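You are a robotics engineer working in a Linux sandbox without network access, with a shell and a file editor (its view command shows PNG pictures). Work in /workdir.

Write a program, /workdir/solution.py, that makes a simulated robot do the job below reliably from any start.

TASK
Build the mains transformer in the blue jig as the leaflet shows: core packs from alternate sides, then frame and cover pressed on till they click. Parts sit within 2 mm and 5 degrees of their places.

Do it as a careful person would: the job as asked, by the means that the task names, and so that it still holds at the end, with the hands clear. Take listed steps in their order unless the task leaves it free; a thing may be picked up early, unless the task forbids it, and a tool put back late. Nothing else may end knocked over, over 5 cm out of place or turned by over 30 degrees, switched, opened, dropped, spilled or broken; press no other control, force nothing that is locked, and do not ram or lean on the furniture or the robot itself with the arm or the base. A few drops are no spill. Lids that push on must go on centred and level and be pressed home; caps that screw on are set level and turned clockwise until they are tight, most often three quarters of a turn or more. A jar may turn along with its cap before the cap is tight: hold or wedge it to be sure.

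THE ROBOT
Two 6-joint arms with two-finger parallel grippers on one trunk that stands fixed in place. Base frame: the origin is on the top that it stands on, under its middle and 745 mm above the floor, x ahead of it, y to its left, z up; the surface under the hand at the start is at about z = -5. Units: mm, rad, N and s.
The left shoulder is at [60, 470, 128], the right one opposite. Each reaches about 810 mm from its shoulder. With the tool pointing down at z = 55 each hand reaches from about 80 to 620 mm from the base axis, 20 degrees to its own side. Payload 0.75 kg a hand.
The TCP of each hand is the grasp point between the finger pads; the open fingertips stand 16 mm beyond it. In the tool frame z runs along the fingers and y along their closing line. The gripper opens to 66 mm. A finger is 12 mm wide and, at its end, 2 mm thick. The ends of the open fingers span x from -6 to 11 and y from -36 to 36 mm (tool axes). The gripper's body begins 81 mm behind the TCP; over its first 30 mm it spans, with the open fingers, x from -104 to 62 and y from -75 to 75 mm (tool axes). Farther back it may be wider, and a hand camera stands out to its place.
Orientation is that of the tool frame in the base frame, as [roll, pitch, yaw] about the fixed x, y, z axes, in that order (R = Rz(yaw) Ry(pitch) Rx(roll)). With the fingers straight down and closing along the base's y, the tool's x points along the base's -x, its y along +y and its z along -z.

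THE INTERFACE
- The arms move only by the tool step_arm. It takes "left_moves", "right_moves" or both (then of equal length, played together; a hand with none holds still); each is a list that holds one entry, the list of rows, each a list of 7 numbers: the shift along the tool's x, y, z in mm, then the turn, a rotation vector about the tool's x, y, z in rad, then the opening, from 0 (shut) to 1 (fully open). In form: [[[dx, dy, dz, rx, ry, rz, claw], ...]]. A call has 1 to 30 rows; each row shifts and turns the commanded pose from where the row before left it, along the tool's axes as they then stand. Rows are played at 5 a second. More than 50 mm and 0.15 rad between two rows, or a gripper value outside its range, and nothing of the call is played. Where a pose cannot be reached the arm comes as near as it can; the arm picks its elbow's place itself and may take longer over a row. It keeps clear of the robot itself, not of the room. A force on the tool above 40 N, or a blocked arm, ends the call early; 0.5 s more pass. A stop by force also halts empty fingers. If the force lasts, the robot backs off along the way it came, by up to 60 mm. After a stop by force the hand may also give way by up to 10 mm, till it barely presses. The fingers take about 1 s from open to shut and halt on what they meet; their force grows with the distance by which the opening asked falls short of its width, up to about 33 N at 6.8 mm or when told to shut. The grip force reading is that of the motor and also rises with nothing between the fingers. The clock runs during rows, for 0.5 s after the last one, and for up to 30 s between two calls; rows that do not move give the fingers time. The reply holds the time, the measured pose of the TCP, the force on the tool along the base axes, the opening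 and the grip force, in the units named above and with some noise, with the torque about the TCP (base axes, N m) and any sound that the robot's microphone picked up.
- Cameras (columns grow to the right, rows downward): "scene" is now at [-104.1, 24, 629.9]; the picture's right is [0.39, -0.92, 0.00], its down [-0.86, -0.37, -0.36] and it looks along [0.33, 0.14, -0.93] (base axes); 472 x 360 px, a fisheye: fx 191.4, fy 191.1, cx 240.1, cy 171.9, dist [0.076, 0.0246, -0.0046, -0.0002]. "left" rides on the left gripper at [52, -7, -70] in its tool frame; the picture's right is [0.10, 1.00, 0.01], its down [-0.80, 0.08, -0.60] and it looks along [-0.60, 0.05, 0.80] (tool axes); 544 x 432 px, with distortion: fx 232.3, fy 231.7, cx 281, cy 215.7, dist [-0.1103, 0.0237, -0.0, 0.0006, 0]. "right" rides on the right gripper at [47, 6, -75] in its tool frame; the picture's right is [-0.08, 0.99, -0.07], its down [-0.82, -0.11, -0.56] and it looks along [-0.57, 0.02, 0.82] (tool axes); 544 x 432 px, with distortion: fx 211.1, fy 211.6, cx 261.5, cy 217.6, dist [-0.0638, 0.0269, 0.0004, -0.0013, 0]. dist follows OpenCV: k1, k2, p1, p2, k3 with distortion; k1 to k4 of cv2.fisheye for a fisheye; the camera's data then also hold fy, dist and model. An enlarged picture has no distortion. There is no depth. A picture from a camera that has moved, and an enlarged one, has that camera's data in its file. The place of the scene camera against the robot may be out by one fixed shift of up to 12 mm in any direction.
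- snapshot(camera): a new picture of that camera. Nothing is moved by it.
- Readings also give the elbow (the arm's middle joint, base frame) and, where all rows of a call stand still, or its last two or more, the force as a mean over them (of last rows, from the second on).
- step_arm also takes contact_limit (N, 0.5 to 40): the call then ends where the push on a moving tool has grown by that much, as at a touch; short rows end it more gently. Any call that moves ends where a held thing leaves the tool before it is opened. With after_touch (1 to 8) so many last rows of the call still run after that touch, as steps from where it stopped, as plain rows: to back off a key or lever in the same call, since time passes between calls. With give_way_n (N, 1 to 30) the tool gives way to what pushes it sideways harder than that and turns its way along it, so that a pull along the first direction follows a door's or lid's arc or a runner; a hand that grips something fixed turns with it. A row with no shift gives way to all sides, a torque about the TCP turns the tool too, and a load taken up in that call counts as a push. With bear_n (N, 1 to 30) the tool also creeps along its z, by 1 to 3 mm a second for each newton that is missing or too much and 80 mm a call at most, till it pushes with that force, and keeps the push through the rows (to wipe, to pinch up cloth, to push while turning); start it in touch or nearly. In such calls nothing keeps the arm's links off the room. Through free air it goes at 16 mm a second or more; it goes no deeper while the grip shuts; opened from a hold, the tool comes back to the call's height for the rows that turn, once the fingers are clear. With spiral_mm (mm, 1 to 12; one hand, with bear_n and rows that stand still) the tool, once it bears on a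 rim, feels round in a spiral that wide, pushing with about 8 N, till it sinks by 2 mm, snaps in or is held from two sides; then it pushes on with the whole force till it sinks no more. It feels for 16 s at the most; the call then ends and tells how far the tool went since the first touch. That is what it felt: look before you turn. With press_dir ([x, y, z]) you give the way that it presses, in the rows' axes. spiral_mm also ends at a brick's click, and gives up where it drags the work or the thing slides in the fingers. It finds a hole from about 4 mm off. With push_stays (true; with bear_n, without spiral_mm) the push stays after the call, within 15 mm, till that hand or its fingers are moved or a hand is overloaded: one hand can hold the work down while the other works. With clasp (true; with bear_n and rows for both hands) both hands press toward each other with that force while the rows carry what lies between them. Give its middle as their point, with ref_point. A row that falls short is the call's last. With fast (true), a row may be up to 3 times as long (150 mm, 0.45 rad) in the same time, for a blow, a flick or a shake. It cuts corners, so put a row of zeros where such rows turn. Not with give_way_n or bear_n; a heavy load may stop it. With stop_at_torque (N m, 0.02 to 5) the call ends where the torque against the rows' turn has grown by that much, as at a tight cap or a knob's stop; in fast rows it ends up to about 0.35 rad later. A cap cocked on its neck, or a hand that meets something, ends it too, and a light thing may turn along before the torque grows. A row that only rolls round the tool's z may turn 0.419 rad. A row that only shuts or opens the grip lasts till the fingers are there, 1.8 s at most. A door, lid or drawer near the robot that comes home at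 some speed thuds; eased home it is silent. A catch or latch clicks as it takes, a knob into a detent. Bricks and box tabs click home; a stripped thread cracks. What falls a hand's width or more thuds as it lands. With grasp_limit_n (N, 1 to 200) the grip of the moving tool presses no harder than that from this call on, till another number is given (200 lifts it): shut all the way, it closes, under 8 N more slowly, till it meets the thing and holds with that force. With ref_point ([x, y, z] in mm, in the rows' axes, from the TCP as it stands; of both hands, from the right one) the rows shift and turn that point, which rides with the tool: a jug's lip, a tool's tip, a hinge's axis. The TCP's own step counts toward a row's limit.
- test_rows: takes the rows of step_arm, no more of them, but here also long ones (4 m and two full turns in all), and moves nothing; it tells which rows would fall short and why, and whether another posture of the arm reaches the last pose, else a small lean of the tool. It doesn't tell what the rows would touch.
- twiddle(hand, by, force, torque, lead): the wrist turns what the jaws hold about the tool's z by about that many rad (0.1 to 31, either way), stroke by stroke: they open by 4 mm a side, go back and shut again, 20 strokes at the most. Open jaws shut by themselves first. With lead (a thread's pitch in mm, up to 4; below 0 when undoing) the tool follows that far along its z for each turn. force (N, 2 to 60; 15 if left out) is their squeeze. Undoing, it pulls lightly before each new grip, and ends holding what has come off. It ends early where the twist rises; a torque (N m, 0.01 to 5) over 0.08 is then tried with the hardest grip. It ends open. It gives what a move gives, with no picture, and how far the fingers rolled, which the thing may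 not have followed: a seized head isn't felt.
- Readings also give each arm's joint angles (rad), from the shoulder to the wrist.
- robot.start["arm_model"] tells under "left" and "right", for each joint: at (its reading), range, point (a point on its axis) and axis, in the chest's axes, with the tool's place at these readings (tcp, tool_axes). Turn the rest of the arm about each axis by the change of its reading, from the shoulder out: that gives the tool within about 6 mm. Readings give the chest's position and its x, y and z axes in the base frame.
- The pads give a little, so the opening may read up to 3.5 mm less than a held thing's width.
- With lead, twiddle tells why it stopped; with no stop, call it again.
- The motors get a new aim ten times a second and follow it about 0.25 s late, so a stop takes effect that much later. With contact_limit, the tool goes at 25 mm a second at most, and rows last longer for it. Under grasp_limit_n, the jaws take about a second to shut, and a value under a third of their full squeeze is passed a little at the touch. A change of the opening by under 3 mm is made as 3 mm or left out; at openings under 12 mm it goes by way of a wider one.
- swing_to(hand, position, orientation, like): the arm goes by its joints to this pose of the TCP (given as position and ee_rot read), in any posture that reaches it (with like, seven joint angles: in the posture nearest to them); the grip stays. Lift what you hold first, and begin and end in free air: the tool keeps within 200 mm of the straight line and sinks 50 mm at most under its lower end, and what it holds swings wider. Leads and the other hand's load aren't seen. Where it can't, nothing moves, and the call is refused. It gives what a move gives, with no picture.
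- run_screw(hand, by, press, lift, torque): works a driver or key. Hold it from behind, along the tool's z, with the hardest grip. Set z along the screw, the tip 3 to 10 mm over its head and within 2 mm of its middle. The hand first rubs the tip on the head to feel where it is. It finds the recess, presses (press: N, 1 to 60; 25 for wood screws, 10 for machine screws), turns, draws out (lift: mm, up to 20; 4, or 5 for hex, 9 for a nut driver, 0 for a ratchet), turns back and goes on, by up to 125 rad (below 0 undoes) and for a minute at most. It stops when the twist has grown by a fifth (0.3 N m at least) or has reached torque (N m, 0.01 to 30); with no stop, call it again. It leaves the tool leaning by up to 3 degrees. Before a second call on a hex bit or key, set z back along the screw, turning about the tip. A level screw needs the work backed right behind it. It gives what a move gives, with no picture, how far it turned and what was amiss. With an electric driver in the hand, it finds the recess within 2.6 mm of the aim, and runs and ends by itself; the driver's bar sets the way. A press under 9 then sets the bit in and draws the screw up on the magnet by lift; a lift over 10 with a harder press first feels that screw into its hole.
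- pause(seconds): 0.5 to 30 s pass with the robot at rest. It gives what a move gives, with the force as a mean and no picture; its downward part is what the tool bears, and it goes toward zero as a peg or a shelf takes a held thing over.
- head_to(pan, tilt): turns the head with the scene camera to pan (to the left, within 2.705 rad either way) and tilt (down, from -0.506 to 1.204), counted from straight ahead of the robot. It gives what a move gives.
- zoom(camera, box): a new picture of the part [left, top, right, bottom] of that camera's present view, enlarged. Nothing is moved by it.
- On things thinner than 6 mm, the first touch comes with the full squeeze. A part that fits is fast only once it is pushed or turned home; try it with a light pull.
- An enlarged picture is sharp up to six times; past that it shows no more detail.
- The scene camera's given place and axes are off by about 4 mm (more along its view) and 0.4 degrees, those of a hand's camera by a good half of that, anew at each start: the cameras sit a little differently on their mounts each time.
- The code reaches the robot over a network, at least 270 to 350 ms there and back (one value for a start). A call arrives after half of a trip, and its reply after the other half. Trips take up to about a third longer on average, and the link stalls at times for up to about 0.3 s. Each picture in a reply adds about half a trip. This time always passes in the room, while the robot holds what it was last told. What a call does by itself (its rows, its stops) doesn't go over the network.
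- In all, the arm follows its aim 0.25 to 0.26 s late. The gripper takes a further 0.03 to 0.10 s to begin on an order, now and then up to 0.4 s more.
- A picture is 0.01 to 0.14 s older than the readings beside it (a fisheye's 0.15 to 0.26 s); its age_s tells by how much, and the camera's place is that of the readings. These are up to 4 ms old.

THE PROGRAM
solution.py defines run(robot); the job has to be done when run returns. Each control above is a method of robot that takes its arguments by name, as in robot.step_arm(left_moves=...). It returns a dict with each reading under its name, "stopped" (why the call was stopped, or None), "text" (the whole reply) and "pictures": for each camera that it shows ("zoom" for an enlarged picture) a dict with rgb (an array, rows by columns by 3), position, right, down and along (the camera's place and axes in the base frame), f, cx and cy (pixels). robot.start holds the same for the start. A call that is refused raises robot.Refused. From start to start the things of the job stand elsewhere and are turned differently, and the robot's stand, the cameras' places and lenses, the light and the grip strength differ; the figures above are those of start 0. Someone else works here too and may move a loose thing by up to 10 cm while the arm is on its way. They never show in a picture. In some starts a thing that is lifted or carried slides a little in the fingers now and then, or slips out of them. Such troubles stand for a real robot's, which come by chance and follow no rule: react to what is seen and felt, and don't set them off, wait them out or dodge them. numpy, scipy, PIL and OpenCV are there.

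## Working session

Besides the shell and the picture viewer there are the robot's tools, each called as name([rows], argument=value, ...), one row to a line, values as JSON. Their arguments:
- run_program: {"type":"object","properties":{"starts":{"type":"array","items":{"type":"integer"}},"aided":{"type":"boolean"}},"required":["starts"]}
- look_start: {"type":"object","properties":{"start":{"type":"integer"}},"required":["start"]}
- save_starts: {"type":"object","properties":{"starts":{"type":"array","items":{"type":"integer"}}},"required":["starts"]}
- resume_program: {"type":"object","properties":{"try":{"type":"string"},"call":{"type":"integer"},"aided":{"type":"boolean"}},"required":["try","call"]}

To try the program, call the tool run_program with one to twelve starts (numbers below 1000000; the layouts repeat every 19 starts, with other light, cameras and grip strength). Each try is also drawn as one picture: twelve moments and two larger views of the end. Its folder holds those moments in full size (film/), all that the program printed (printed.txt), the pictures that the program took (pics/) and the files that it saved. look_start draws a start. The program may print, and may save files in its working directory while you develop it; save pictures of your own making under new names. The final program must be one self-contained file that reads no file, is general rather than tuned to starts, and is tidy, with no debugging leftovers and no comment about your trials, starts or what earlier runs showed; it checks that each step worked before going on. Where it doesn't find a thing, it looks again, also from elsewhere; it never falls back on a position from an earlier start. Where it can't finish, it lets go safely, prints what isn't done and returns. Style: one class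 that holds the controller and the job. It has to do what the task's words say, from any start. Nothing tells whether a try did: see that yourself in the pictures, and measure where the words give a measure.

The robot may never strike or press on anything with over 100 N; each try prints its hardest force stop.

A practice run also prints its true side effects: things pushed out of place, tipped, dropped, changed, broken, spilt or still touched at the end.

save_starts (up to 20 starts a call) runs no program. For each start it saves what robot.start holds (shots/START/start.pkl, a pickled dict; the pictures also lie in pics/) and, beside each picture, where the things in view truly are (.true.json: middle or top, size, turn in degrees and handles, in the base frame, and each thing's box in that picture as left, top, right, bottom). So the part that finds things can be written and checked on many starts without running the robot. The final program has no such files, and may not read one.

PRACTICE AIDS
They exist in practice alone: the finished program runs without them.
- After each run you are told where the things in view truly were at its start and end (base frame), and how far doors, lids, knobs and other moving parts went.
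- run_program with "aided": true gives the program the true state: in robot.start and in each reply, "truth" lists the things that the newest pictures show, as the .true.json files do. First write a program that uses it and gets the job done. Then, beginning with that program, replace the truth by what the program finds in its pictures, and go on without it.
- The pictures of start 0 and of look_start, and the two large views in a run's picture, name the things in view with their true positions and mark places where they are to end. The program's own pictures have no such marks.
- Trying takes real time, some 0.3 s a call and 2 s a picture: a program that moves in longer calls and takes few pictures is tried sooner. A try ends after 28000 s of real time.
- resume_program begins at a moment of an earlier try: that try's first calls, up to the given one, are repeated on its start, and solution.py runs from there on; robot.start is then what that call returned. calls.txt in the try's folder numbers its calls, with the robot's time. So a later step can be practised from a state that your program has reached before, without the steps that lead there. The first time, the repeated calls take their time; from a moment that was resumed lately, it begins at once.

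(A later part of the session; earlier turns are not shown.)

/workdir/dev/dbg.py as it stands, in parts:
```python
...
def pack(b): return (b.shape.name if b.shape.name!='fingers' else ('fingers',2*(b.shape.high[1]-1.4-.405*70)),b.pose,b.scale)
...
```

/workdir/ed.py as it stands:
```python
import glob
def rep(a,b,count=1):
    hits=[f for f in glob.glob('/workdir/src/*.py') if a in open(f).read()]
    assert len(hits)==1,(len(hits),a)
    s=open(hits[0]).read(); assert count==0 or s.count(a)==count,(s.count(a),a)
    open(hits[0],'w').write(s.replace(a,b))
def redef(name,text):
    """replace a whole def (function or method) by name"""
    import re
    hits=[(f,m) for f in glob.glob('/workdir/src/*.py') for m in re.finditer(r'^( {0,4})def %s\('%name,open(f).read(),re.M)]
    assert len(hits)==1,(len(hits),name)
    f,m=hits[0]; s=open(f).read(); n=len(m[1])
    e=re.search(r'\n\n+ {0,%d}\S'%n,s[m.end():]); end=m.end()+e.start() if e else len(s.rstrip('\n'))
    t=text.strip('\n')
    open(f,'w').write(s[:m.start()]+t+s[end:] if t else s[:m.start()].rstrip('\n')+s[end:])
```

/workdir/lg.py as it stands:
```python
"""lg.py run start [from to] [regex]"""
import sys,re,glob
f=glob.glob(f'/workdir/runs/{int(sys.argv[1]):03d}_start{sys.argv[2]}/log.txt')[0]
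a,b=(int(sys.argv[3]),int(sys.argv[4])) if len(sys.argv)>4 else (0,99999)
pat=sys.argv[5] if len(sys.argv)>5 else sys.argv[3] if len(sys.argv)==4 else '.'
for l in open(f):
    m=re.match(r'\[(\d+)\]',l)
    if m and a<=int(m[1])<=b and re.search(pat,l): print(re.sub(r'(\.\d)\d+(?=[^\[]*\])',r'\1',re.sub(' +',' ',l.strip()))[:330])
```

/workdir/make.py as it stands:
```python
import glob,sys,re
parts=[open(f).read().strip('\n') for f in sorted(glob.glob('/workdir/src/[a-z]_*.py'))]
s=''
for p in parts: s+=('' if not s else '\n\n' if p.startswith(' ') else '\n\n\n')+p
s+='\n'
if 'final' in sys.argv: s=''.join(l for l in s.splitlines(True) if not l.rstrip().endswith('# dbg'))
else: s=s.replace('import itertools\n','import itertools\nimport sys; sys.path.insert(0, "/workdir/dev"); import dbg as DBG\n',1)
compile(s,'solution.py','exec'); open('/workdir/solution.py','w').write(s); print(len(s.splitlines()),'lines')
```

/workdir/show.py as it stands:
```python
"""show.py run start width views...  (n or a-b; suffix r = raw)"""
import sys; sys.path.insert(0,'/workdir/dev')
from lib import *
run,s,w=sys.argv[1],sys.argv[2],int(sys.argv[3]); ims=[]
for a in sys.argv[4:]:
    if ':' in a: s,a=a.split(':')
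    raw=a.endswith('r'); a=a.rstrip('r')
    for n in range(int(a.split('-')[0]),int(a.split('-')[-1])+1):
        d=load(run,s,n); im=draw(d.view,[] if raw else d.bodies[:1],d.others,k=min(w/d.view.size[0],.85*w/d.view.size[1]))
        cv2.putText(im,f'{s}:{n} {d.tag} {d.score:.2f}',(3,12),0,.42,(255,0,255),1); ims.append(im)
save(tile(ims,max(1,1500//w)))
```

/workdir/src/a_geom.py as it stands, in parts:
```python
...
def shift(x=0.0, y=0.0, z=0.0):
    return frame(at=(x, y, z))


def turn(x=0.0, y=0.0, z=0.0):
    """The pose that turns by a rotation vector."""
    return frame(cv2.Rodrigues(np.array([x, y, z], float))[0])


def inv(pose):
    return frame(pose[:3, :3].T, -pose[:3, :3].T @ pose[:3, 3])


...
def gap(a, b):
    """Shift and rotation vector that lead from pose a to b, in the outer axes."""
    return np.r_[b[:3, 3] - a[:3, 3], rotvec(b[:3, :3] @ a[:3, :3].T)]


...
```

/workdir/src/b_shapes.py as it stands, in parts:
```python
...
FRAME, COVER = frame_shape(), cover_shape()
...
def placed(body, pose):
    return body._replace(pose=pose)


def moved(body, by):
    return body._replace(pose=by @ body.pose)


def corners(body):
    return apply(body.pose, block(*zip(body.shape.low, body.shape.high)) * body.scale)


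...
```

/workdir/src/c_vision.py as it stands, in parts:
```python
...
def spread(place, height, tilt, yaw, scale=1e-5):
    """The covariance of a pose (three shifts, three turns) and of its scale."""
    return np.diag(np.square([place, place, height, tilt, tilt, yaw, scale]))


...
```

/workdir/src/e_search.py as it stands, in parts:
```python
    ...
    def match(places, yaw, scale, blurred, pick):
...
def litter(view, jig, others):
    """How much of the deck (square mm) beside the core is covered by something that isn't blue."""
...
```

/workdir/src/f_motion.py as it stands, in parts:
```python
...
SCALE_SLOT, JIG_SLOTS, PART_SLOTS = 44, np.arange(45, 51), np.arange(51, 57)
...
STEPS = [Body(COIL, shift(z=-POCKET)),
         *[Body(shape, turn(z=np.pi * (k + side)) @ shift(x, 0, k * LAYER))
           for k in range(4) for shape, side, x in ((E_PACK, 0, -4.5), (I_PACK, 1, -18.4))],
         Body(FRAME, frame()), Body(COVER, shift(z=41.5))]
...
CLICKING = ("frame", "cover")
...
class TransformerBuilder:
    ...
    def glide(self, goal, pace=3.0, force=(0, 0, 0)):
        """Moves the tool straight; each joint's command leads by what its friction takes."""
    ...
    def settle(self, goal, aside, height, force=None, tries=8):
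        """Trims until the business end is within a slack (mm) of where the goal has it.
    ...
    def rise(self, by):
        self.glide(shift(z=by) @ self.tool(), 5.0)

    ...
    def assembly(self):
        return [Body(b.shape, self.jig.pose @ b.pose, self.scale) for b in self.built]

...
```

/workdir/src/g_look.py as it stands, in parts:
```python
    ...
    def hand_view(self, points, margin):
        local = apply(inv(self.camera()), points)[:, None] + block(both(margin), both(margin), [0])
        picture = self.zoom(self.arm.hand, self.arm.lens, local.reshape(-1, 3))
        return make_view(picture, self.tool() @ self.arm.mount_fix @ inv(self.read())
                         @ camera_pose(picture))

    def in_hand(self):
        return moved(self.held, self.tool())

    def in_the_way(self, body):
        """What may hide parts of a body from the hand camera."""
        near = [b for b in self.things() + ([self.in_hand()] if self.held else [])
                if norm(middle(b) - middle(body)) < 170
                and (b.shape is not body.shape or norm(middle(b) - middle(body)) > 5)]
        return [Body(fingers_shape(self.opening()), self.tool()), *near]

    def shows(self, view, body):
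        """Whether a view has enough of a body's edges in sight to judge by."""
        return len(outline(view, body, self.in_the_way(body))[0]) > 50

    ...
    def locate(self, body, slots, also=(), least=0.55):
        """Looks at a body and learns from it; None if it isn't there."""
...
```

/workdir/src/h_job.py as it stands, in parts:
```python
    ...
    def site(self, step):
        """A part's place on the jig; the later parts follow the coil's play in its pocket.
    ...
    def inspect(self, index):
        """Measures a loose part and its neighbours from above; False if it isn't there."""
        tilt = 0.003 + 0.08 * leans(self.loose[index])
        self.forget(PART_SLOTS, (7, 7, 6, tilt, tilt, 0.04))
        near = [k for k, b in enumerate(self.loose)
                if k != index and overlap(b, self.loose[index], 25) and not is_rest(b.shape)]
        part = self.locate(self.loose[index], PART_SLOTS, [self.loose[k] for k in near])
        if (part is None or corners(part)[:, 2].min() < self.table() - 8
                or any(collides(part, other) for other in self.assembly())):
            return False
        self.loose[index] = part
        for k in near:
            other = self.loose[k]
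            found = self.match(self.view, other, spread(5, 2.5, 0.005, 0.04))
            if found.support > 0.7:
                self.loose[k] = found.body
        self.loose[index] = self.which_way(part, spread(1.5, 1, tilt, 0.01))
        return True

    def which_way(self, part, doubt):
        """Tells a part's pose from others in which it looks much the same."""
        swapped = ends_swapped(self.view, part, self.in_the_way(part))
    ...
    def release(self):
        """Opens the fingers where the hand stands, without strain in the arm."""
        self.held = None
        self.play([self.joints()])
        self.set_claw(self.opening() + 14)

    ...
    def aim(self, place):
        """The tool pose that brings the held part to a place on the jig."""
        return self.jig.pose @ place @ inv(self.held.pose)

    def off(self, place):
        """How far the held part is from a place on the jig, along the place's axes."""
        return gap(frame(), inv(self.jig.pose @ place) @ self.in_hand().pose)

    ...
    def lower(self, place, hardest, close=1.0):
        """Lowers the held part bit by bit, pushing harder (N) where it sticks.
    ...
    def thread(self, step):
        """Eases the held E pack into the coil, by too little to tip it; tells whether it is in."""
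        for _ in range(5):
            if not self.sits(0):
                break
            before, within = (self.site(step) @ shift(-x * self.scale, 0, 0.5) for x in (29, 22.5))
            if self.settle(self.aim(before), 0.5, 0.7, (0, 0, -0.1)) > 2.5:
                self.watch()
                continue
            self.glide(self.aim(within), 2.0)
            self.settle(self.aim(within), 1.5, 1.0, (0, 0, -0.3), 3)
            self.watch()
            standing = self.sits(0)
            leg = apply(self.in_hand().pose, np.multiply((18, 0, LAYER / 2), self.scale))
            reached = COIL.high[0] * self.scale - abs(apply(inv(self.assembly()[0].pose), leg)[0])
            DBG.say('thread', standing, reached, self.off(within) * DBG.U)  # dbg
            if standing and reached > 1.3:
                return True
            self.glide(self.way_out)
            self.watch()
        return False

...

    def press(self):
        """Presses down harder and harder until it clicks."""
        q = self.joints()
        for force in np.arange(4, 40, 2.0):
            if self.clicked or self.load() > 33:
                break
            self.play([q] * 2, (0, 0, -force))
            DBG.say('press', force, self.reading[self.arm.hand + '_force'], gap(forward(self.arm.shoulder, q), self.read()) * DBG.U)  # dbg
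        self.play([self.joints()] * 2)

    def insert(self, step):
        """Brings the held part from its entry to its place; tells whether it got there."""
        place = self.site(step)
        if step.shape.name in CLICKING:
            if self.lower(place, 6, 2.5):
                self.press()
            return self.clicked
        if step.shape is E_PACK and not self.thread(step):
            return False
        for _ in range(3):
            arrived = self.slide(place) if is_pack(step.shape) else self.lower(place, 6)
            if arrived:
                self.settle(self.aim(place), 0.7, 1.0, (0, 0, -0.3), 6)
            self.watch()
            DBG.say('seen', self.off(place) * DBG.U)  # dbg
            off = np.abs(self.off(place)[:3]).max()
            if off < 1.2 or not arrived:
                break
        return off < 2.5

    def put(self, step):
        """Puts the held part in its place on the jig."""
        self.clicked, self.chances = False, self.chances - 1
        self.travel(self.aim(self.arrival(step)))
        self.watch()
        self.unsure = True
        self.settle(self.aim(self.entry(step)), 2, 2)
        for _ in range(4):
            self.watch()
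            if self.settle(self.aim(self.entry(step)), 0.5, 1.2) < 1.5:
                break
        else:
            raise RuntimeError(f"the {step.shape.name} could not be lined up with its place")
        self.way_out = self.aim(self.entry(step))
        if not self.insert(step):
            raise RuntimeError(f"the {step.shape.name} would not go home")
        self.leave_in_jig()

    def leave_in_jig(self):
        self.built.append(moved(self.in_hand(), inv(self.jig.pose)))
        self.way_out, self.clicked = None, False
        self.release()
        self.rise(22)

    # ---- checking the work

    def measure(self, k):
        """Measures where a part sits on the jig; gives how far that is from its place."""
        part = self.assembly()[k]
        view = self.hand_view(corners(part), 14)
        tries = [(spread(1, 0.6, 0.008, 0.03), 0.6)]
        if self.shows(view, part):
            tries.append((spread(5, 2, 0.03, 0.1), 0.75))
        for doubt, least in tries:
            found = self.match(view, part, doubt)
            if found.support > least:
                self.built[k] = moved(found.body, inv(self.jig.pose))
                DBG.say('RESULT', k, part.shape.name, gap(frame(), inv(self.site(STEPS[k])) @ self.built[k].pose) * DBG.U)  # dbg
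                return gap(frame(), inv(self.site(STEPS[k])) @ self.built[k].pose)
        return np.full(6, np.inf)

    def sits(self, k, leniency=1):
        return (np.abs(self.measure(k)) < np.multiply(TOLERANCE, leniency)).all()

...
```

```bash
cd /workdir && cat > /tmp/e5.py <<'EOF'
import sys; sys.path.insert(0,'/workdir')
from ed import *
rep('''    def press(self):''','''    def straddle(self, place):
        """Tilts the held frame and hooks its lower foot behind the uppermost I pack.

        That pack lies loose, and a foot that came down on it would roll it off the core.
        """
        for x, z in ((-2.5, 38), (-2.5, 31), (0, 31)):
            goal = self.aim(place @ shift(x, 0, z * self.scale) @ turn(y=-0.08))
            self.glide(goal, 2.0)
            self.settle(goal, 1.0, 1.2, tries=4)

    def check_deck(self):
        """Makes sure that no pack has dropped out of the core, while the frame can come off."""
        if self.locate(self.jig, JIG_SLOTS) and litter(
                self.view, self.jig, self.in_the_way(self.jig)) > 50:
            self.chances = 0
            raise RuntimeError("a pack has dropped out of the core")

    def press(self):''')
rep('''        if step.shape.name in CLICKING:
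            if self.lower(place, 6, 2.5):
                self.press()
            return self.clicked
''','''        if step.shape.name in CLICKING:
            return self.snap_on(step.shape, place)
''')
rep('''    def insert(self, step):''','''    def snap_on(self, shape, place):
        """Lowers the held frame or cover and presses it on; tells whether it has clicked."""
        if shape is FRAME:
            self.straddle(place)
        down = self.lower(place, 6, 2.5)
        if shape is FRAME and not self.clicked:
            self.check_deck()
        if down:
            self.press()
        return self.clicked

    def insert(self, step):''')
EOF
python /tmp/e5.py; python make.py; python lg.py 047 146 515 612 'RESULT|thread|settle|MISHAP|slide|TRUE|plan' | cut -c1-130; python lg.py 047 146 640 680 'RESULT|settle|MISHAP|closed|plan|match' | cut -c1-130
```

```text
2389 lines
[521] settle 3 [-0.7 -0.2 0.0 0.3 0.1 0.0] None
[522] settle 0 [-0.4 -0.5 0.2 0.4 -0.0 0.1] None
[533] settle 0 [-0.3 -0.4 1.2 -0.2 -0.2 0.2] None
[545] settle 7 [ 0.5 0.0 -0.1 -0.4 -0.3 -0.3] None
[546] RESULT 0 coil [ 2.2 0.2 0.5 -0.3 -1.9 0.2 ]
[546] MISHAP the E pack would not go home
[554] settle 0 [ 0.0 -0.5 -0.9 -0.2 0.3 0.0] None
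[558] settle 0 [ 0.4 -0. -0.6 -0.3 0.4 0.0] None
[559] RESULT 0 coil [ 2.1 0.0 0.5 -0.5 -2.1 0.2 ]
[559] MISHAP the E pack would not go home
[584] RESULT 0 coil [ 2.1 0.1 1.1 -0.5 -1.7 0.2]
[584] plan 0.127 right [ 285.1 -104.4 -8.1] [-1. 0. -0.] 30 None
[592] settle 0 [ 0.6 0.0 -1.1 0.0 0.1 -0.0] None
[595] settle 2 [-0.3 0.5 0.8 0.2 0.3 0.1 ] None
[605] settle 0 [-0.1 -1.4 -0.2 -0. 0.0 0.3] None
[610] settle 1 [-0.2 0.1 -0.6 0.4 0.2 -0.0] None
[611] RESULT 0 coil [ 2.0 0.4 0.8 -0.2 -1.2 0.4]
[611] MISHAP the E pack would not go home
[641] V198 match E pack 0.889 [-0.0 0.1 -0.4 0.1 -0.0 -0.0]
[643] V199 match jig 0.959 [ 0.1 0.0 -0.2 -0.1 0.2 0.0]
[644] V200 match coil 0.945 [ 0.0 -0.0 0. 0.1 -0.0 -0.0]
[644] RESULT 0 coil [ 1.6 0.3 0.7 -0.2 -1.1 0.3]
[649] settle 0 [-0.1 0.1 -0.4 0.2 0.0 0.1] (0, 0, -0.3)
[651] V201 match E pack 0.869 [-0.2 -0.1 0.0 -0.0 -0.1 -0.1 ]
[653] V202 match jig 0.917 [-0.1 0.0 -0.0 -0.0 0.2 0.0]
[658] V203 match jig 0.949 [ 0.4 -0.0 -0.0 -0.0 0.1 0.0]
[659] V204 match coil 0.865 [ 0.3 0.2 -0.2 0.6 -0.7 -0.1]
[659] RESULT 0 coil [ 2.0 0.3 0.4 -0.2 -2.2 0.2]
[660] V205 match E pack 0.945 [ 0.1 0.5 -0.2 0.2 -0.0 0.1]
[660] RESULT 7 E pack [-0.5 -0.1 0.3 0.2 0.1 0.1]
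[660] plan 1.088 right [184.6 126.4 4.8 ] [-0.9 0. -0.3] 5 None
[664] V206 match I pack 0.925 [-0.4 -0.4 0.1 0.1 0.1 -1.0]
[664] V207 match I pack 0.925 [ 0.0 -0.0 0. 0.0 0.0 -0.0]
[664] V208 match I pack 0.714 [ 0.2 -0.2 0.3 0.1 0.1 -0.1]
[668] V209 match I pack 0.959 [ 0.1 0.2 0.4 0.1 0.0 -0.0]
[669] settle 1 [-0.4 1. 1.2 -0.0 0.1 -0.0] None
[678] settle 7 [-0.6 -1.2 -5.3 -0.1 0.2 -0.2] None
[678] closed 66.000 53.736 0.000 [-0.6 -1.2 -5.3]
[678] MISHAP the fingers did not close on the I pack
[679] plan 1.053 right [184.3 126.1 5.1] [-0.9 0. 0.2 ] 5 None
```

```bash
cd /workdir && python lg.py 047 146 'RESULT|pinched|TRUE' | cut -c1-170 | tail -42;  python lg.py 047 155 600 800 'RESULT|thread|settle|MISHAP|slide|plan' | cut -c1-110; python show.py 047 146 500 204 205 206 209
```

```text
[341] pinched 45.918 [ 0.2 -0.3 0.7]
[347] RESULT 0 coil [ 0.1 -0.0 0.4 -0.5 -0.1 0.3]
[348] RESULT 3 E pack [-0.8 0.1 -0.1 0.2 0.4 -0.4]
[349] RESULT 4 I pack [ 0.5 0.2 -0.1 -0.0 0.0 -0.2]
[356] pinched 45.921 [-0.1 0.2 0.4]
[362] RESULT 0 coil [-0.1 -0.3 0.2 -0.7 0.1 0.3]
[363] RESULT 3 E pack [-0.5 0.4 -0.6 0.5 0.6 -0.3]
[364] RESULT 4 I pack [ 0.6 0.1 -0.2 -0.1 0.0 -0.3]
[364] TRUE ma 82,-89,40 y-136 t0 | st 96,-76,25 y-135 t0 | e- 85,-86,33 y-136 t0 | e- 79,-93,25 y43 t0 | st 69,-101,33 y44 t0
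[401] RESULT 0 coil [ 0.6 0.1 0.3 0.0 -0.1 0.1]
[413] RESULT 0 coil [ 1.2 0.4 0.5 -0.0 -0.2 0.3 ]
[419] RESULT 0 coil [ 1.0 0.6 0.3 0.1 -0.3 0.1]
[427] RESULT 0 coil [ 0.9 0.6 0.4 -0.0 -0.4 -0. ]
[442] RESULT 0 coil [ 0.6 0.6 0.3 -0.1 -0.3 0.3]
[443] RESULT 5 E pack [-0.0 0.2 0.1 -0.0 0.2 0.3]
[443] TRUE ma 82,-89,40 y-136 t0 | st 96,-75,25 y-135 t0 | e- 85,-86,33 y-136 t0 | e- 78,-92,25 y43 t0 | st 69,-101,33 y44 t0 | e- 79,-92,41 y44 t0
[497] RESULT 0 coil [ 1.5 0.3 0.5 -0.1 -1.6 0.3 ]
[498] RESULT 5 E pack [-0.7 -0.2 0.4 -0.1 0.1 1.8]
[499] RESULT 6 I pack [-0.6 0.1 0.2 0.1 -0.6 -0.0]
[499] TRUE ma 82,-89,40 y-136 t0 | st 96,-75,25 y-135 t0 | e- 85,-85,33 y-136 t0 | st 96,-76,41 y44 t0 | e- 78,-92,25 y43 t0 | st 69,-101,33 y44 t0 | e- 78,-92,41 y46 t0
[546] RESULT 0 coil [ 2.2 0.2 0.5 -0.3 -1.9 0.2 ]
[559] RESULT 0 coil [ 2.1 0.0 0.5 -0.5 -2.1 0.2 ]
[584] RESULT 0 coil [ 2.1 0.1 1.1 -0.5 -1.7 0.2]
[611] RESULT 0 coil [ 2.0 0.4 0.8 -0.2 -1.2 0.4]
[632] RESULT 0 coil [ 1.7 0.4 0.7 -0.2 -1.1 0.4]
[644] RESULT 0 coil [ 1.6 0.3 0.7 -0.2 -1.1 0.3]
[659] RESULT 0 coil [ 2.0 0.3 0.4 -0.2 -2.2 0.2]
[660] RESULT 7 E pack [-0.5 -0.1 0.3 0.2 0.1 0.1]
[660] TRUE ma 82,-89,40 y-136 t0 | e- 85,-85,49 y-136 t0 | st 96,-75,25 y-135 t0 | e- 85,-85,33 y-136 t0 | st 96,-76,41 y44 t0 | e- 78,-92,25 y43 t0 | st 69,-101,33 y44 t
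[748] RESULT 0 coil [ 0.7 -0.1 0.5 -0.0 -1.0 1.3]
[749] RESULT 7 E pack [-1.5 0.4 0.1 -0.0 0.0 -0.7]
[750] RESULT 8 I pack [ 0.1 0.9 0.1 -0.1 0.0 -0.7]
[759] pinched 45.934 [0.4 0.3 0.0]
[765] RESULT 0 coil [ 0.6 -0.6 0.7 -0.5 -0.5 1.2]
[766] RESULT 7 E pack [ 0.1 0.9 -0.2 0.3 0.1 -0.0]
[767] RESULT 8 I pack [-0.1 0.7 0. 0.0 0.0 -0.7]
[767] TRUE ma 82,-90,40 y-135 t0 | e- 86,-87,49 y-135 t0 | st 96,-75,25 y-135 t0 | e- 86,-86,33 y-135 t0 | st 97,-77,41 y45 t0 | e- 79,-93,25 y44 t0 | st 69,-102,33 y44 t
[841] RESULT 0 coil [-0.1 -0.8 0.3 -0.7 -0.6 -0.0]
[842] RESULT 9 frame [-0.2 -0.3 -0.8 -0.3 0.1 1.3 ]
[842] TRUE ma 82,-90,40 y-136 t0 | e- 86,-87,49 y-135 t0 | st 95,-77,25 y-135 t0 | e- 85,-87,33 y-135 t0 | st 96,-78,41 y45 t0 | e- 79,-93,25 y44 t0 | st 69,-102,33 y44 t
[910] RESULT 10 cover [ 0.0 0.0 0.7 0.0 0.3 -0.4]
[910] TRUE ma 82,-90,40 y-136 t0 | e- 86,-87,49 y-135 t0 | st 95,-77,25 y-135 t0 | e- 85,-87,33 y-135 t0 | st 96,-78,41 y45 t0 | e- 79,-93,25 y44 t0 | st 69,-102,33 y44 t
[601] RESULT 0 coil [-0.6 -0.8 0.5 -0.1 -0.3 -0.0]
[601] thread True -0.045 [-4.1 3.2 0.4 0. 0.2 0.5 ]
[607] RESULT 0 coil [-0.6 -0.8 0.5 -0.3 -0.1 0.1 ]
[615] settle 7 [-2.1 -0.7 -0.1 0.1 0.0 -0.2] (0, 0, -0.1)
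[619] settle 2 [-4.5 -2.4 -0.1 -0.2 0.2 -0.4] (0, 0, -0.3)
[624] RESULT 0 coil [-0.7 -0.8 0.4 -0.2 -0.3 0.0]
[624] thread True -0.111 [-4.1 2.9 0.1 -0.1 0.2 0.4]
[630] RESULT 0 coil [-0.6 -0.9 0.4 -0.2 -0.1 -0.0]
[632] settle 2 [-0.2 0.2 -0.4 0.7 -0.1 -0.0] (0, 0, -0.1)
[636] settle 2 [-4.9 -2.1 -0.3 -0.2 0.2 -0.3] (0, 0, -0.3)
[641] RESULT 0 coil [-0.7 -0.8 0.5 -0.2 -0.3 0.0]
[641] thread True -0.151 [-4.1 3.1 0.3 -0.0 0.6 0.4]
[646] MISHAP the E pack would not go home
[654] settle 0 [-0.7 0.4 0.5 0.2 -0.0 0.0] None
[664] settle 6 [-0.0 0.2 -0.2 0.0 -0.3 -0.0] None
[665] RESULT 0 coil [-0.6 -0.8 0.3 -0.3 -0.1 0.0]
[673] settle 7 [-1.7 -0.3 -0.4 -0.1 -0.0 -0.3] (0, 0, -0.1)
[677] settle 2 [-4.1 -1.7 -0.7 -0.4 0.1 -0.3] (0, 0, -0.3)
[682] RESULT 0 coil [-0.7 -0.8 0.4 -0.3 -0.3 0.0]
[682] thread True -0.155 [-4.1 2.5 0.4 -0.1 0.0 0.4]
[688] RESULT 0 coil [-0.7 -0.8 0.5 -0.3 -0.1 0.0]
[696] settle 7 [-1.3 -1.0 -0.5 -0.2 -0.1 -0.3] (0, 0, -0.1)
[700] settle 2 [-4.1 -2.1 -0.6 -0.2 0.1 -0.5] (0, 0, -0.3)
[705] RESULT 0 coil [-0.7 -0.7 0.5 -0.3 -0.3 0.0]
[705] thread True -0.102 [-4.0 2.5 0.1 0.1 0.1 0.4]
[711] RESULT 0 coil [-0.5 -0.7 0.4 -0.3 -0.1 -0.0]
[719] settle 7 [-0.8 -0.7 -0.0 0.2 -0.0 -0.0] (0, 0, -0.1)
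[723] settle 2 [-4.3 -2.3 -0.1 -0.1 0.2 -0.4] (0, 0, -0.3)
[728] RESULT 0 coil [-0.7 -0.9 0.5 -0.4 -0.3 0.1]
[728] thread True -0.135 [-4.1 2.7 0.4 -0.0 0.3 0.4]
[734] RESULT 0 coil [-0.6 -0.9 0.4 -0.4 -0.1 0.0]
[742] settle 7 [-1.3 -1.2 -0.5 0.0 0.0 -0.2] (0, 0, -0.1)
[746] settle 2 [-2.5 -2.8 -0.7 -0.6 0.0 -0.4] (0, 0, -0.3)
[751] RESULT 0 coil [-0.6 -1.0 0.6 -0.2 -0.3 0. ]
[751] thread True 0.494 [-3.6 0.8 0.6 -0.3 0.5 0.4]
[757] RESULT 0 coil [-0.7 -0.8 0.5 -0.4 -0.2 0.0]
[765] settle 7 [-1.5 -0.4 -0.3 0.3 0.2 -0.2] (0, 0, -0.1)
[769] settle 2 [-2.9 -3.1 -0.3 -0.2 -0.0 -0.5] (0, 0, -0.3)
[774] RESULT 0 coil [-0.6 -0.7 0.5 -0.3 -0.3 0.0]
[774] thread True 0.065 [-4. 1.0 0.4 -0.0 0.3 0.5]
[779] MISHAP the E pack would not go home
[796] RESULT 0 coil [-0.4 -0.4 1.1 -0.2 -0.1 -0.0]
[796] plan 0.117 left [145.6 174.8 -6.2] [-1. 0. -0.] 30 None
```

View /workdir/pics/m.png

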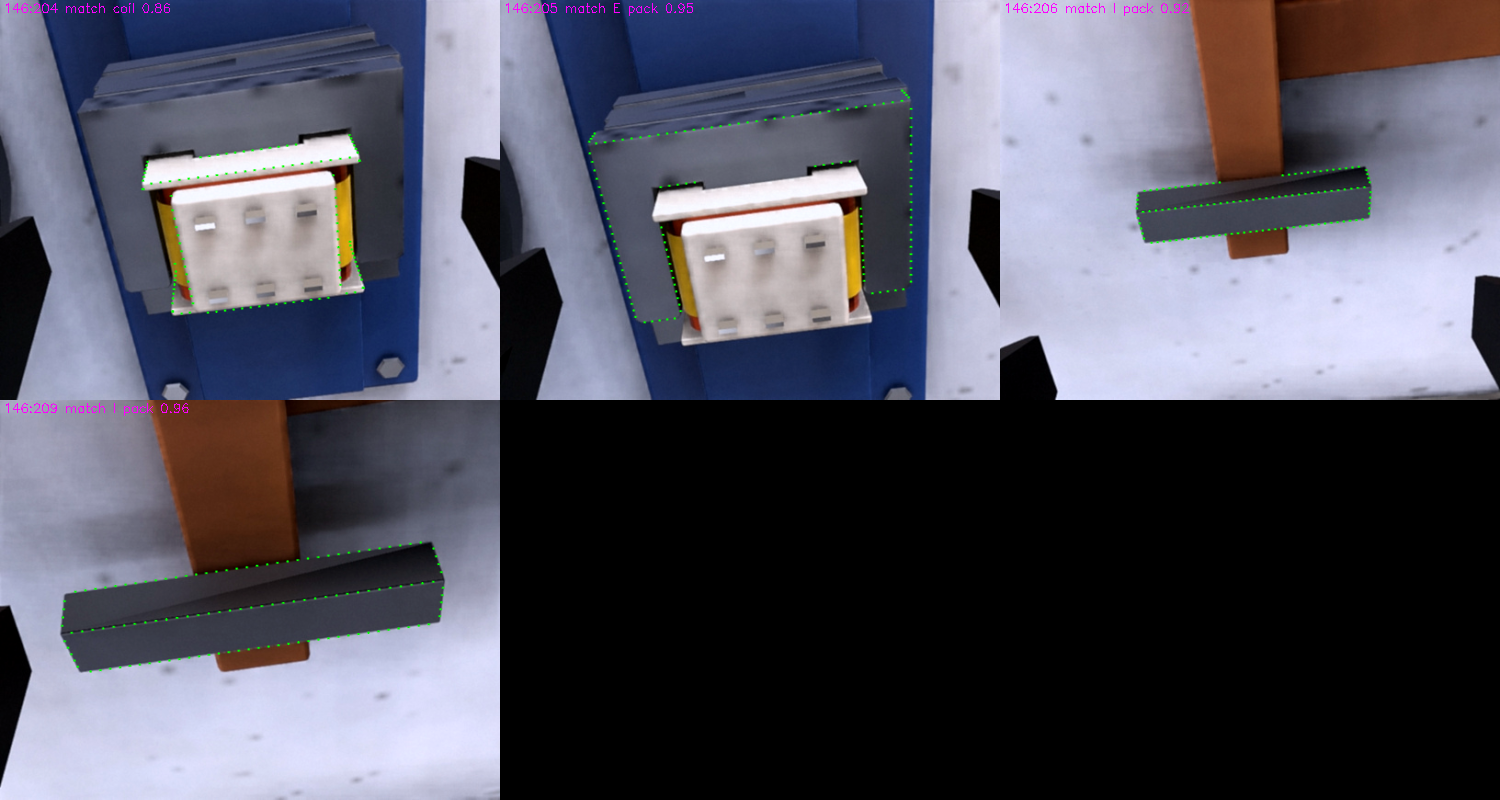

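```bash
cd /workdir && cat > mv.sh <<'EOF'
awk -v a=$2 -v b=$3 '$1>=a && $1<=b {printf "%s %s %s ",$1,$2,substr($3,1,1); printf "| want "; for(i=5;i<=10;i++) printf "%.0f ",1000*($i-$(i+6)); printf "| got "; for(i=17;i<=22;i++) printf "%.0f ",1000*($i-$(i-6)); printf "| bias "; for(i=23;i<=28;i++) printf "%.1f ",1000*$i; printf "\n"}' /workdir/runs/$1/moves.txt
EOF
sh mv.sh 047_start155 545 620; sh mv.sh 047_start155 655 678; grep "^615" runs/047_start155/moves.txt | cut -c1-90; python lg.py 047 155 520 600 'RESULT|thread|settle|MISHAP|slide|plan' | cut -c1-110; python lg.py 047 147 'cover' | tail -5
```

```text
545 trimF l | want 0 4 0 0 -4 0 | got 0 0 1 1 -3 0 | bias 1.2 2.2 -1.3 1.9 0.3 -1.3 
546 trimF l | want 0 3 0 -1 -1 0 | got 0 3 -1 2 -5 -0 | bias 1.2 3.3 -1.5 1.6 0.1 -1.3 
547 trimF l | want 0 1 0 -3 4 0 | got 0 -0 1 -0 0 -1 | bias 1.2 3.3 -1.5 1.6 0.1 -1.3 
548 trimF l | want 0 0 0 -4 4 0 | got -1 0 -0 -0 -0 -1 | bias 1.2 3.3 -1.5 1.6 0.1 -1.3 
549 trimF l | want 0 0 0 -2 4 0 | got 0 0 -1 1 2 -1 | bias 1.2 3.3 -1.5 1.6 0.1 -1.3 
550 trimF l | want 0 1 0 -4 2 2 | got 0 1 -1 -1 1 -3 | bias 1.2 3.3 -1.5 1.6 0.1 -1.3 
551 trimF l | want 0 0 0 -3 2 5 | got -0 -0 1 0 -0 3 | bias 1.2 3.3 -1.5 1.6 0.1 -1.3 
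552 trimF l | want 0 0 0 -3 2 2 | got -0 1 -1 0 -0 -1 | bias 1.2 3.3 -1.5 1.6 0.1 -1.3 
553 glide l | want -9 13 -24 -6 10 -3 | got -3 15 -26 -0 16 -7 | bias 1.2 3.3 -1.5 1.6 0.1 -1.3 
554 trimF l | want -6 -1 0 -6 -3 4 | got 0 1 -1 0 0 1 | bias 1.2 3.3 -1.5 1.6 0.1 -1.3 
555 trimF l | want -6 -0 0 -6 -2 3 | got 1 -1 2 -1 -2 4 | bias 1.2 3.3 -1.5 1.6 0.1 -1.3 
556 trimF l | want -6 -0 0 -5 -2 -1 | got 0 1 -0 1 -1 0 | bias 1.2 3.3 -1.5 1.6 0.1 -1.3 
562 glide l | want 3 -24 34 -3 -15 6 | got 3 -17 23 -6 -14 6 | bias 1.2 3.3 -1.5 1.6 0.1 -1.3 
568 trimF l | want 0 4 0 -3 4 -7 | got 0 0 1 1 -3 -8 | bias 1.2 3.3 -1.5 1.6 0.1 -1.3 
569 trimF l | want 0 2 0 -4 5 2 | got -1 1 2 -1 3 2 | bias 1.2 3.3 -1.5 1.6 0.1 -1.3 
570 glide l | want -11 19 -32 -0 17 -8 | got -2 17 -27 -1 20 -6 | bias 1.2 3.3 -1.5 1.6 0.1 -1.3 
571 trimF l | want -8 -0 0 0 -8 -3 | got -1 -0 -0 1 -1 -1 | bias 1.2 3.3 -1.5 1.6 0.1 -1.3 
572 trimF l | want -8 0 0 0 -7 -3 | got -1 1 -0 2 0 -3 | bias 1.2 3.3 -1.5 1.6 0.1 -1.3 
573 trimF l | want -7 -1 0 -2 -7 0 | got -1 -1 1 0 -1 1 | bias 1.2 3.3 -1.5 1.6 0.1 -1.3 
579 glide l | want 5 -26 36 0 -20 15 | got 5 -21 27 -1 -17 13 | bias 1.2 3.3 -1.5 1.6 0.1 -1.3 
585 trimF l | want 0 4 0 -3 -4 4 | got 0 -1 3 -2 -9 3 | bias 1.2 3.3 -1.5 1.6 0.1 -1.3 
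586 trimF l | want 0 2 0 -1 2 0 | got -0 4 -2 3 -2 -1 | bias 1.2 3.3 -1.5 1.6 0.1 -1.3 
587 trimF l | want 0 0 0 -3 6 1 | got 0 -1 0 -2 3 -2 | bias 1.2 3.3 -1.5 1.6 0.1 -1.3 
588 trimF l | want 0 1 0 -2 2 3 | got 0 -0 0 0 0 0 | bias 1.2 3.3 -1.5 1.6 0.1 -1.3 
589 trimF l | want 0 1 0 -3 1 3 | got -0 1 -1 2 1 0 | bias 1.2 3.3 -1.5 1.6 0.1 -1.3 
590 trimF l | want 0 1 0 -3 1 2 | got 0 0 1 1 1 -0 | bias 1.2 3.3 -1.5 1.6 0.1 -1.3 
591 trimF l | want -3 0 0 3 0 -2 | got -0 -0 1 2 -2 -1 | bias 1.2 3.3 -1.5 1.6 0.1 -1.3 
592 trimF l | want 0 -0 0 -5 0 3 | got 2 0 -1 -4 -1 2 | bias 1.2 3.3 -1.5 1.6 0.1 -1.3 
593 glide l | want -14 22 -36 1 25 -6 | got -4 19 -31 4 23 -7 | bias 1.2 3.3 -1.5 1.6 0.1 -1.3 
594 trimF l | want -10 -0 0 -2 -4 0 | got -1 2 -2 3 -1 1 | bias 1.2 3.3 -1.5 1.6 0.1 -1.3 
595 trimF l | want -9 -0 0 -6 0 0 | got 0 0 -0 -1 1 2 | bias 1.2 3.3 -1.5 1.6 0.1 -1.3 
596 trimF l | want -10 -0 0 -4 0 -3 | got -0 1 -2 1 3 -2 | bias 1.2 3.3 -1.5 1.6 0.1 -1.3 
602 glide l | want 3 -29 43 -6 -21 7 | got 4 -24 34 -7 -19 6 | bias 1.2 3.3 -1.5 1.6 0.1 -1.3 
608 trimF l | want 0 4 0 -5 -4 1 | got 0 0 1 -3 -2 1 | bias 1.2 3.3 -1.5 1.6 0.1 -1.3 
609 trimF l | want -4 4 0 6 -3 -5 | got 0 3 0 5 -2 -5 | bias 1.1 4.5 -1.9 1.2 -0.6 -1.2 
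610 trimF l | want -4 1 0 0 0 0 | got -0 1 -1 1 -1 -2 | bias 1.1 4.5 -1.9 1.2 -0.6 -1.2 
611 trimF l | want 0 -0 0 -9 0 8 | got 1 -1 1 -7 -0 5 | bias 1.1 4.5 -1.9 1.2 -0.6 -1.2 
612 trimF l | want -5 1 0 6 0 -2 | got -0 1 -1 6 -3 -5 | bias 1.1 4.5 -1.9 1.2 -0.6 -1.2 
613 trimF l | want -4 1 0 0 5 3 | got -0 0 -0 -0 2 2 | bias 1.1 4.5 -1.9 1.2 -0.6 -1.2 
614 trimF l | want -4 1 0 0 4 0 | got -0 0 -0 1 1 0 | bias 1.1 4.5 -1.9 1.2 -0.6 -1.2 
615 trimF l | want -4 1 0 0 3 0 | got 1 0 1 1 2 0 | bias 1.1 4.5 -1.9 1.2 -0.6 -1.2 
616 glide l | want -14 20 -34 -3 18 -4 | got -5 17 -28 0 18 -9 | bias 1.1 4.5 -1.9 1.2 -0.6 -1.2 
617 trimF l | want -9 -1 0 -4 -5 4 | got -1 1 -1 3 -0 2 | bias 1.1 4.5 -1.9 1.2 -0.6 -1.2 
618 trimF l | want -8 -1 0 -7 -4 2 | got 0 1 -2 -1 2 2 | bias 1.1 4.5 -1.9 1.2 -0.6 -1.2 
619 trimF l | want -9 -1 0 -6 -4 0 | got 1 -0 -0 -2 1 1 | bias 1.1 4.5 -1.9 1.2 -0.6 -1.2 
659 trim l | want 0 0 0 -2 4 -2 | got -0 -0 -2 -1 4 -4 | bias 1.1 4.5 -1.9 1.2 -0.6 -1.2 
660 trim l | want 0 1 0 0 3 3 | got -0 1 -0 -0 1 2 | bias 1.2 4.5 -1.2 0.9 -0.5 -0.4 
661 trim l | want 0 0 0 0 3 0 | got 0 0 0 0 0 0 | bias 1.3 4.6 -1.1 1.0 0.1 -0.3 
662 trim l | want 0 0 0 0 3 0 | got 0 0 0 0 0 0 | bias 1.3 4.6 -1.1 1.0 0.8 -0.3 
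663 trim l | want 0 0 0 0 3 0 | got 0 0 0 0 0 0 | bias 1.3 4.6 -1.1 1.0 1.6 -0.3 
664 trim l | want 0 0 0 0 3 0 | got 1 0 -1 -1 2 0 | bias 1.3 4.6 -1.1 1.0 2.3 -0.3 
666 trimF l | want 0 4 0 -3 -4 0 | got -1 2 0 -1 -9 -1 | bias 1.1 4.5 -0.9 1.2 2.4 -0.5 
667 trimF l | want 0 2 0 -1 5 0 | got 1 0 0 1 4 0 | bias 1.1 4.5 -0.9 1.2 2.4 -0.5 
668 trimF l | want 0 2 0 -3 0 0 | got -1 -0 0 -2 0 -1 | bias 1.1 4.5 -0.9 1.2 2.4 -0.5 
669 trimF l | want 0 2 0 0 0 0 | got 0 2 -2 3 4 -0 | bias 1.1 4.5 -0.9 1.2 2.4 -0.5 
670 trimF l | want 0 1 0 -3 -2 0 | got 1 2 -3 0 0 1 | bias 1.1 4.5 -0.9 1.2 2.4 -0.5 
671 trimF l | want 0 1 0 -5 0 1 | got 0 -0 -0 -2 2 -4 | bias 1.1 4.5 -0.9 1.2 2.4 -0.5 
672 trimF l | want -4 2 0 6 0 0 | got -0 1 0 8 -2 -1 | bias 1.1 4.5 -0.9 1.2 2.4 -0.5 
673 trimF l | want 0 0 0 -10 0 6 | got 1 0 -1 -4 1 1 | bias 1.1 4.5 -0.9 1.2 2.4 -0.5 
674 glide l | want -14 15 -24 -2 8 -5 | got -6 14 -24 0 14 -10 | bias 1.1 4.5 -0.9 1.2 2.4 -0.5 
675 trimF l | want -8 -0 0 -2 -6 5 | got -0 3 -5 4 1 4 | bias 1.1 4.5 -0.9 1.2 2.4 -0.5 
676 trimF l | want -7 0 0 -6 -3 2 | got 0 -0 -0 -3 3 0 | bias 1.1 4.5 -0.9 1.2 2.4 -0.5 
677 trimF l | want -8 1 0 -3 -5 2 | got 0 -0 -0 0 -1 3 | bias 1.1 4.5 -0.9 1.2 2.4 -0.5 
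615 trimF left Ep -1.3629 0.5810 1.3141 0.2160 1.5294 0.6970 -1.3586 0.5798 1.3141 0.2160 
[523] settle 2 [-0.1 0.5 0.6 0.2 0.1 0.2] None
[524] settle 0 [-0.2 -0.3 0.3 -0.2 0.1 -0.1] None
[537] settle 2 [-0.2 1.0 -0.3 0.1 0.1 -0.0] None
[543] settle 2 [ 0.1 0.3 0.2 -0.2 -0.0 -0.1] None
[544] RESULT 0 coil [ 0.6 -0.4 0.4 -0.1 -0.0 0.2]
[552] settle 7 [-0.7 0.5 -0.1 -0.1 0.2 -0.0] (0, 0, -0.1)
[556] settle 2 [-4.0 -1.2 -0.1 -0.2 0.2 -0.2] (0, 0, -0.3)
[561] RESULT 0 coil [-0.4 -0.6 0.5 -0.2 -0.3 0.4]
[561] thread True 0.036 [-2.9 2.9 0.2 0.0 0.4 0.3 ]
[567] RESULT 0 coil [-0.3 -0.6 0.5 -0.1 -0.1 0.4]
[569] settle 2 [-0.3 0.0 -0.2 0.1 -0.1 0.0] (0, 0, -0.1)
[573] settle 2 [-3.0 -2.7 -0.3 -0.2 0.1 -0.3] (0, 0, -0.3)
[578] RESULT 0 coil [-0.6 -0.7 0.7 -0.0 -0.4 -0.0]
[578] thread True 0.221 [-3.5 1.0 0.3 -0.0 0.5 0.5 ]
[584] RESULT 0 coil [-0.5 -0.6 0.4 -0.1 -0.1 -0.0]
[592] settle 7 [-1.2 0.2 0.2 0.5 -0.1 -0.1] (0, 0, -0.1)
[596] settle 2 [-4.8 -1.7 -0.3 -0.1 0.2 -0.4] (0, 0, -0.3)
[710] V224 match cover 0.783 [ 0.1 0.2 -1.7 -2.6 1.7 -0.1]
[710] V225 match cover 0.943 [ 0.1 0.1 3.4 6.4 -4.5 0. ]
[722] V227 match cover 0.940 [-0.1 -0.0 -2.1 -1.5 0.4 -0. ]
[744] V230 match cover 0.954 [ 0.1 0.4 -1.1 -0.3 0.4 0.0]
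[744] RESULT 10 cover [ 0.2 1.0 -2.7 0.6 0.0 0.1 ]
```

```bash
cd /workdir && cat > /tmp/e6.py <<'EOF'
import sys; sys.path.insert(0,'/workdir')
from ed import *
redef('measure','''
    def measure(self, k):
        """Measures where a part sits on the jig; gives how far its middle is from its place."""
        part = self.assembly()[k]
        view, centre = self.hand_view(corners(part), 14), shift(z=part.shape.high[2] / 2)
        tries = [(spread(1, 0.6, 0.008, 0.03), 0.6)]
        if self.shows(view, part):
            tries.append((spread(5, 2, 0.03, 0.1), 0.75))
        for doubt, least in tries:
            found = self.match(view, part, doubt)
            if found.support > least:
                self.built[k] = moved(found.body, inv(self.jig.pose))
                DBG.say('RESULT', k, part.shape.name, gap(centre, inv(self.site(STEPS[k])) @ self.built[k].pose @ centre) * DBG.U)  # dbg
                return gap(centre, inv(self.site(STEPS[k])) @ self.built[k].pose @ centre)
        return np.full(6, np.inf)
''')
redef('leave_in_jig','''
    def leave_in_jig(self):
        part, step = moved(self.in_hand(), inv(self.jig.pose)), STEPS[len(self.built)]
        self.built.append(placed(part, self.site(step)) if self.clicked else part)
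        self.way_out, self.clicked = None, False
        self.release()
        self.rise(22)
''')
rep('''        for _ in range(5):
            if not self.sits(0):
                break
            before, within = (self.site(step) @ shift(-x * self.scale, 0, 0.5) for x in (29, 22.5))
''','''        aside = 0.0
        for _ in range(5):
            if not self.sits(0):
                break
            place = self.site(step)
            before, within = (place @ shift(-x * self.scale, aside, 0.5) for x in (29, 22.5))
''')
rep('''                return True
            self.glide(self.way_out)
''','''                return True
            aside = np.clip(aside - 0.3 * self.off(place)[1], -1.2, 1.2)
            self.glide(self.way_out)
''')
EOF
python /tmp/e6.py; python make.py; grep -h "heard" runs/04[1-7]_start*/log.txt | sed 's/.*heard/heard/' | cut -c1-60 | sort | uniq -c | sort -rn | head; grep -h "] thread" runs/04[1-7]_start*/log.txt | awk '{print ($3=="True" && $4>1.3)}' | sort | uniq -c; echo /workdir/runs/047_start152/ck/735.pkl > resume.txt
```

```text
2393 lines
    102 heard: snap']
      6 heard: thud']
      1 heard: thud, thud', 'stopped in row 15 (right hand): the hel
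     53 0
    290 1
```

resume_program(try="047_start152", call=735, aided=true)

```text
start 152: the program ran to its end; ended at 1655 s after 86 calls; force stops 0; side effects: none; picture: runs/048_start152/film.png
truly, at the start (base frame, mm): mains coil middle [337.0, 232.0, 23.0], turned 157.0 degrees; e-shaped core pack middle [-100.0, -210.0, 13.0], turned 28.0 degrees; straight core pack middle [241.0, 66.0, 13.0], turned 152.0 degrees; e-shaped core pack middle [-21.0, -169.0, 13.0], turned 28.0 degrees; straight core pack middle [306.0, 115.0, 13.0], turned 123.0 degrees; e-shaped core pack middle [-143.0, -128.0, 13.0], turned 28.0 degrees; straight core pack middle [200.0, 116.0, 13.0], turned 123.0 degrees; e-shaped core pack middle [-75.0, -79.0, 13.0], turned -104.0 degrees; straight core pack middle [282.0, 155.0, 13.0], turned -83.0 degrees; clamp frame middle [125.0, -189.0, 13.0], turned 32.0 degrees; terminal cover middle [243.0, 409.0, 3.0], turned 55.0 degrees; short pack rest middle [253.0, 116.0, 2.0], turned 33.0 degrees
truly, at the end (base frame, mm): mains coil middle [108.0, -25.0, 45.0], turned 45.0 degrees; e-shaped core pack middle [105.0, -28.0, 45.0], turned 45.0 degrees; straight core pack middle [121.0, -12.0, 29.0], turned -136.0 degrees; straight core pack middle [122.0, -13.0, 45.0], turned 45.0 degrees; e-shaped core pack middle [112.0, -21.0, 37.0], turned -135.0 degrees; straight core pack middle [96.0, -38.0, 53.0], turned -135.0 degrees; e-shaped core pack middle [112.0, -22.0, 53.0], turned -135.0 degrees; straight core pack middle [96.0, -38.0, 37.0], turned 44.0 degrees; clamp frame middle [108.0, -25.0, 43.0], turned 45.0 degrees; terminal cover middle [108.0, -25.0, 74.0], turned -135.0 degrees
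The transformer is built; the frame and the cover have clicked.
```

```bash
cd /workdir && python lg.py 048 152 'settle|lower|RESULT' | cut -c1-100 | head -24
```

```text
[741] settle 0 [-1.8 0.6 -1.9 -0.1 0.1 0.5] None
[749] settle 4 [ 0.0 0.1 -0.8 -0.7 0.1 0.0] None
[751] settle 1 [-0.2 -0.5 0.0 -0.1 -0.1 0.0] None
[752] settle 0 [-0.0 0.4 -0.4 -0.0 -0.2 0.0] None
[753] settle 0 [ 0.0 0.0 -0.7 -0.2 0.1 -0.0] None
[753] lower 0.000 [-0.0 0.0 31.5 0.0 -4.8 0.0] [-0.6, -7.5, -0.9]
[754] lower 0.000 [-0.4 0.1 26.7 -0.1 -0.1 -0.0] [-1.2, -7.7, -1.1]
[755] lower 0.000 [-0.3 -0.5 22.2 -0.2 -0.0 0.0] [-0.3, 1.5, 2.6]
[756] lower 0.000 [-0.9 -0.8 17. -0.2 -0.0 -0.0] [0.1, 1.3, 2.0]
[757] lower 0.000 [-0.5 -0.5 13. -0.2 -0.1 -0.0] [-0.3, 1.1, 1.9]
[758] lower 0.000 [ 0.1 -0.3 9.1 -0.2 -0.2 0.0] [-0.8, 1.6, 2.9]
[759] lower 0.000 [-0.3 -0.6 4.3 0.0 0.0 0.2] [-0.1, -1.0, 1.6]
[760] lower 0.000 [-0.0 -0.6 0.4 0.0 0.0 -0.1] [-0.3, -1.7, 1.1]
[775] RESULT 0 coil [-0.7 -0.4 0.1 -0.2 -0.1 -0.3]
[776] RESULT 9 frame [ 0.0 0.1 -0.8 -0.3 -0.5 -0.3]
[786] settle 0 [-0.5 0.5 -2.0 -0.0 0.1 0.0] None
[787] settle 0 [-0.2 0.4 -0.3 -0.1 -0.2 -0.0] None
[798] settle 0 [-0.3 0.2 -0.3 0.1 -0.2 -0.0] None
[804] settle 2 [-0.0 -0.0 -0.8 0.0 -0.2 0.0] None
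[804] lower 0.000 [ 0.0 0.0 10.7 0.1 0.2 -0.0] [-0.3, -0.9, -0.3]
[805] lower 0.000 [ 0.7 -0.1 6.3 0.0 -0.1 0.1 ] [1.0, 0.5, 2.6]
[806] lower 0.000 [ 0.1 -0.4 1.8 -0.1 0.1 0.0] [-0.2, -0.7, 3.3]
[819] RESULT 10 cover [0.0 0.4 0.4 0.0 0.0 0.1]
```

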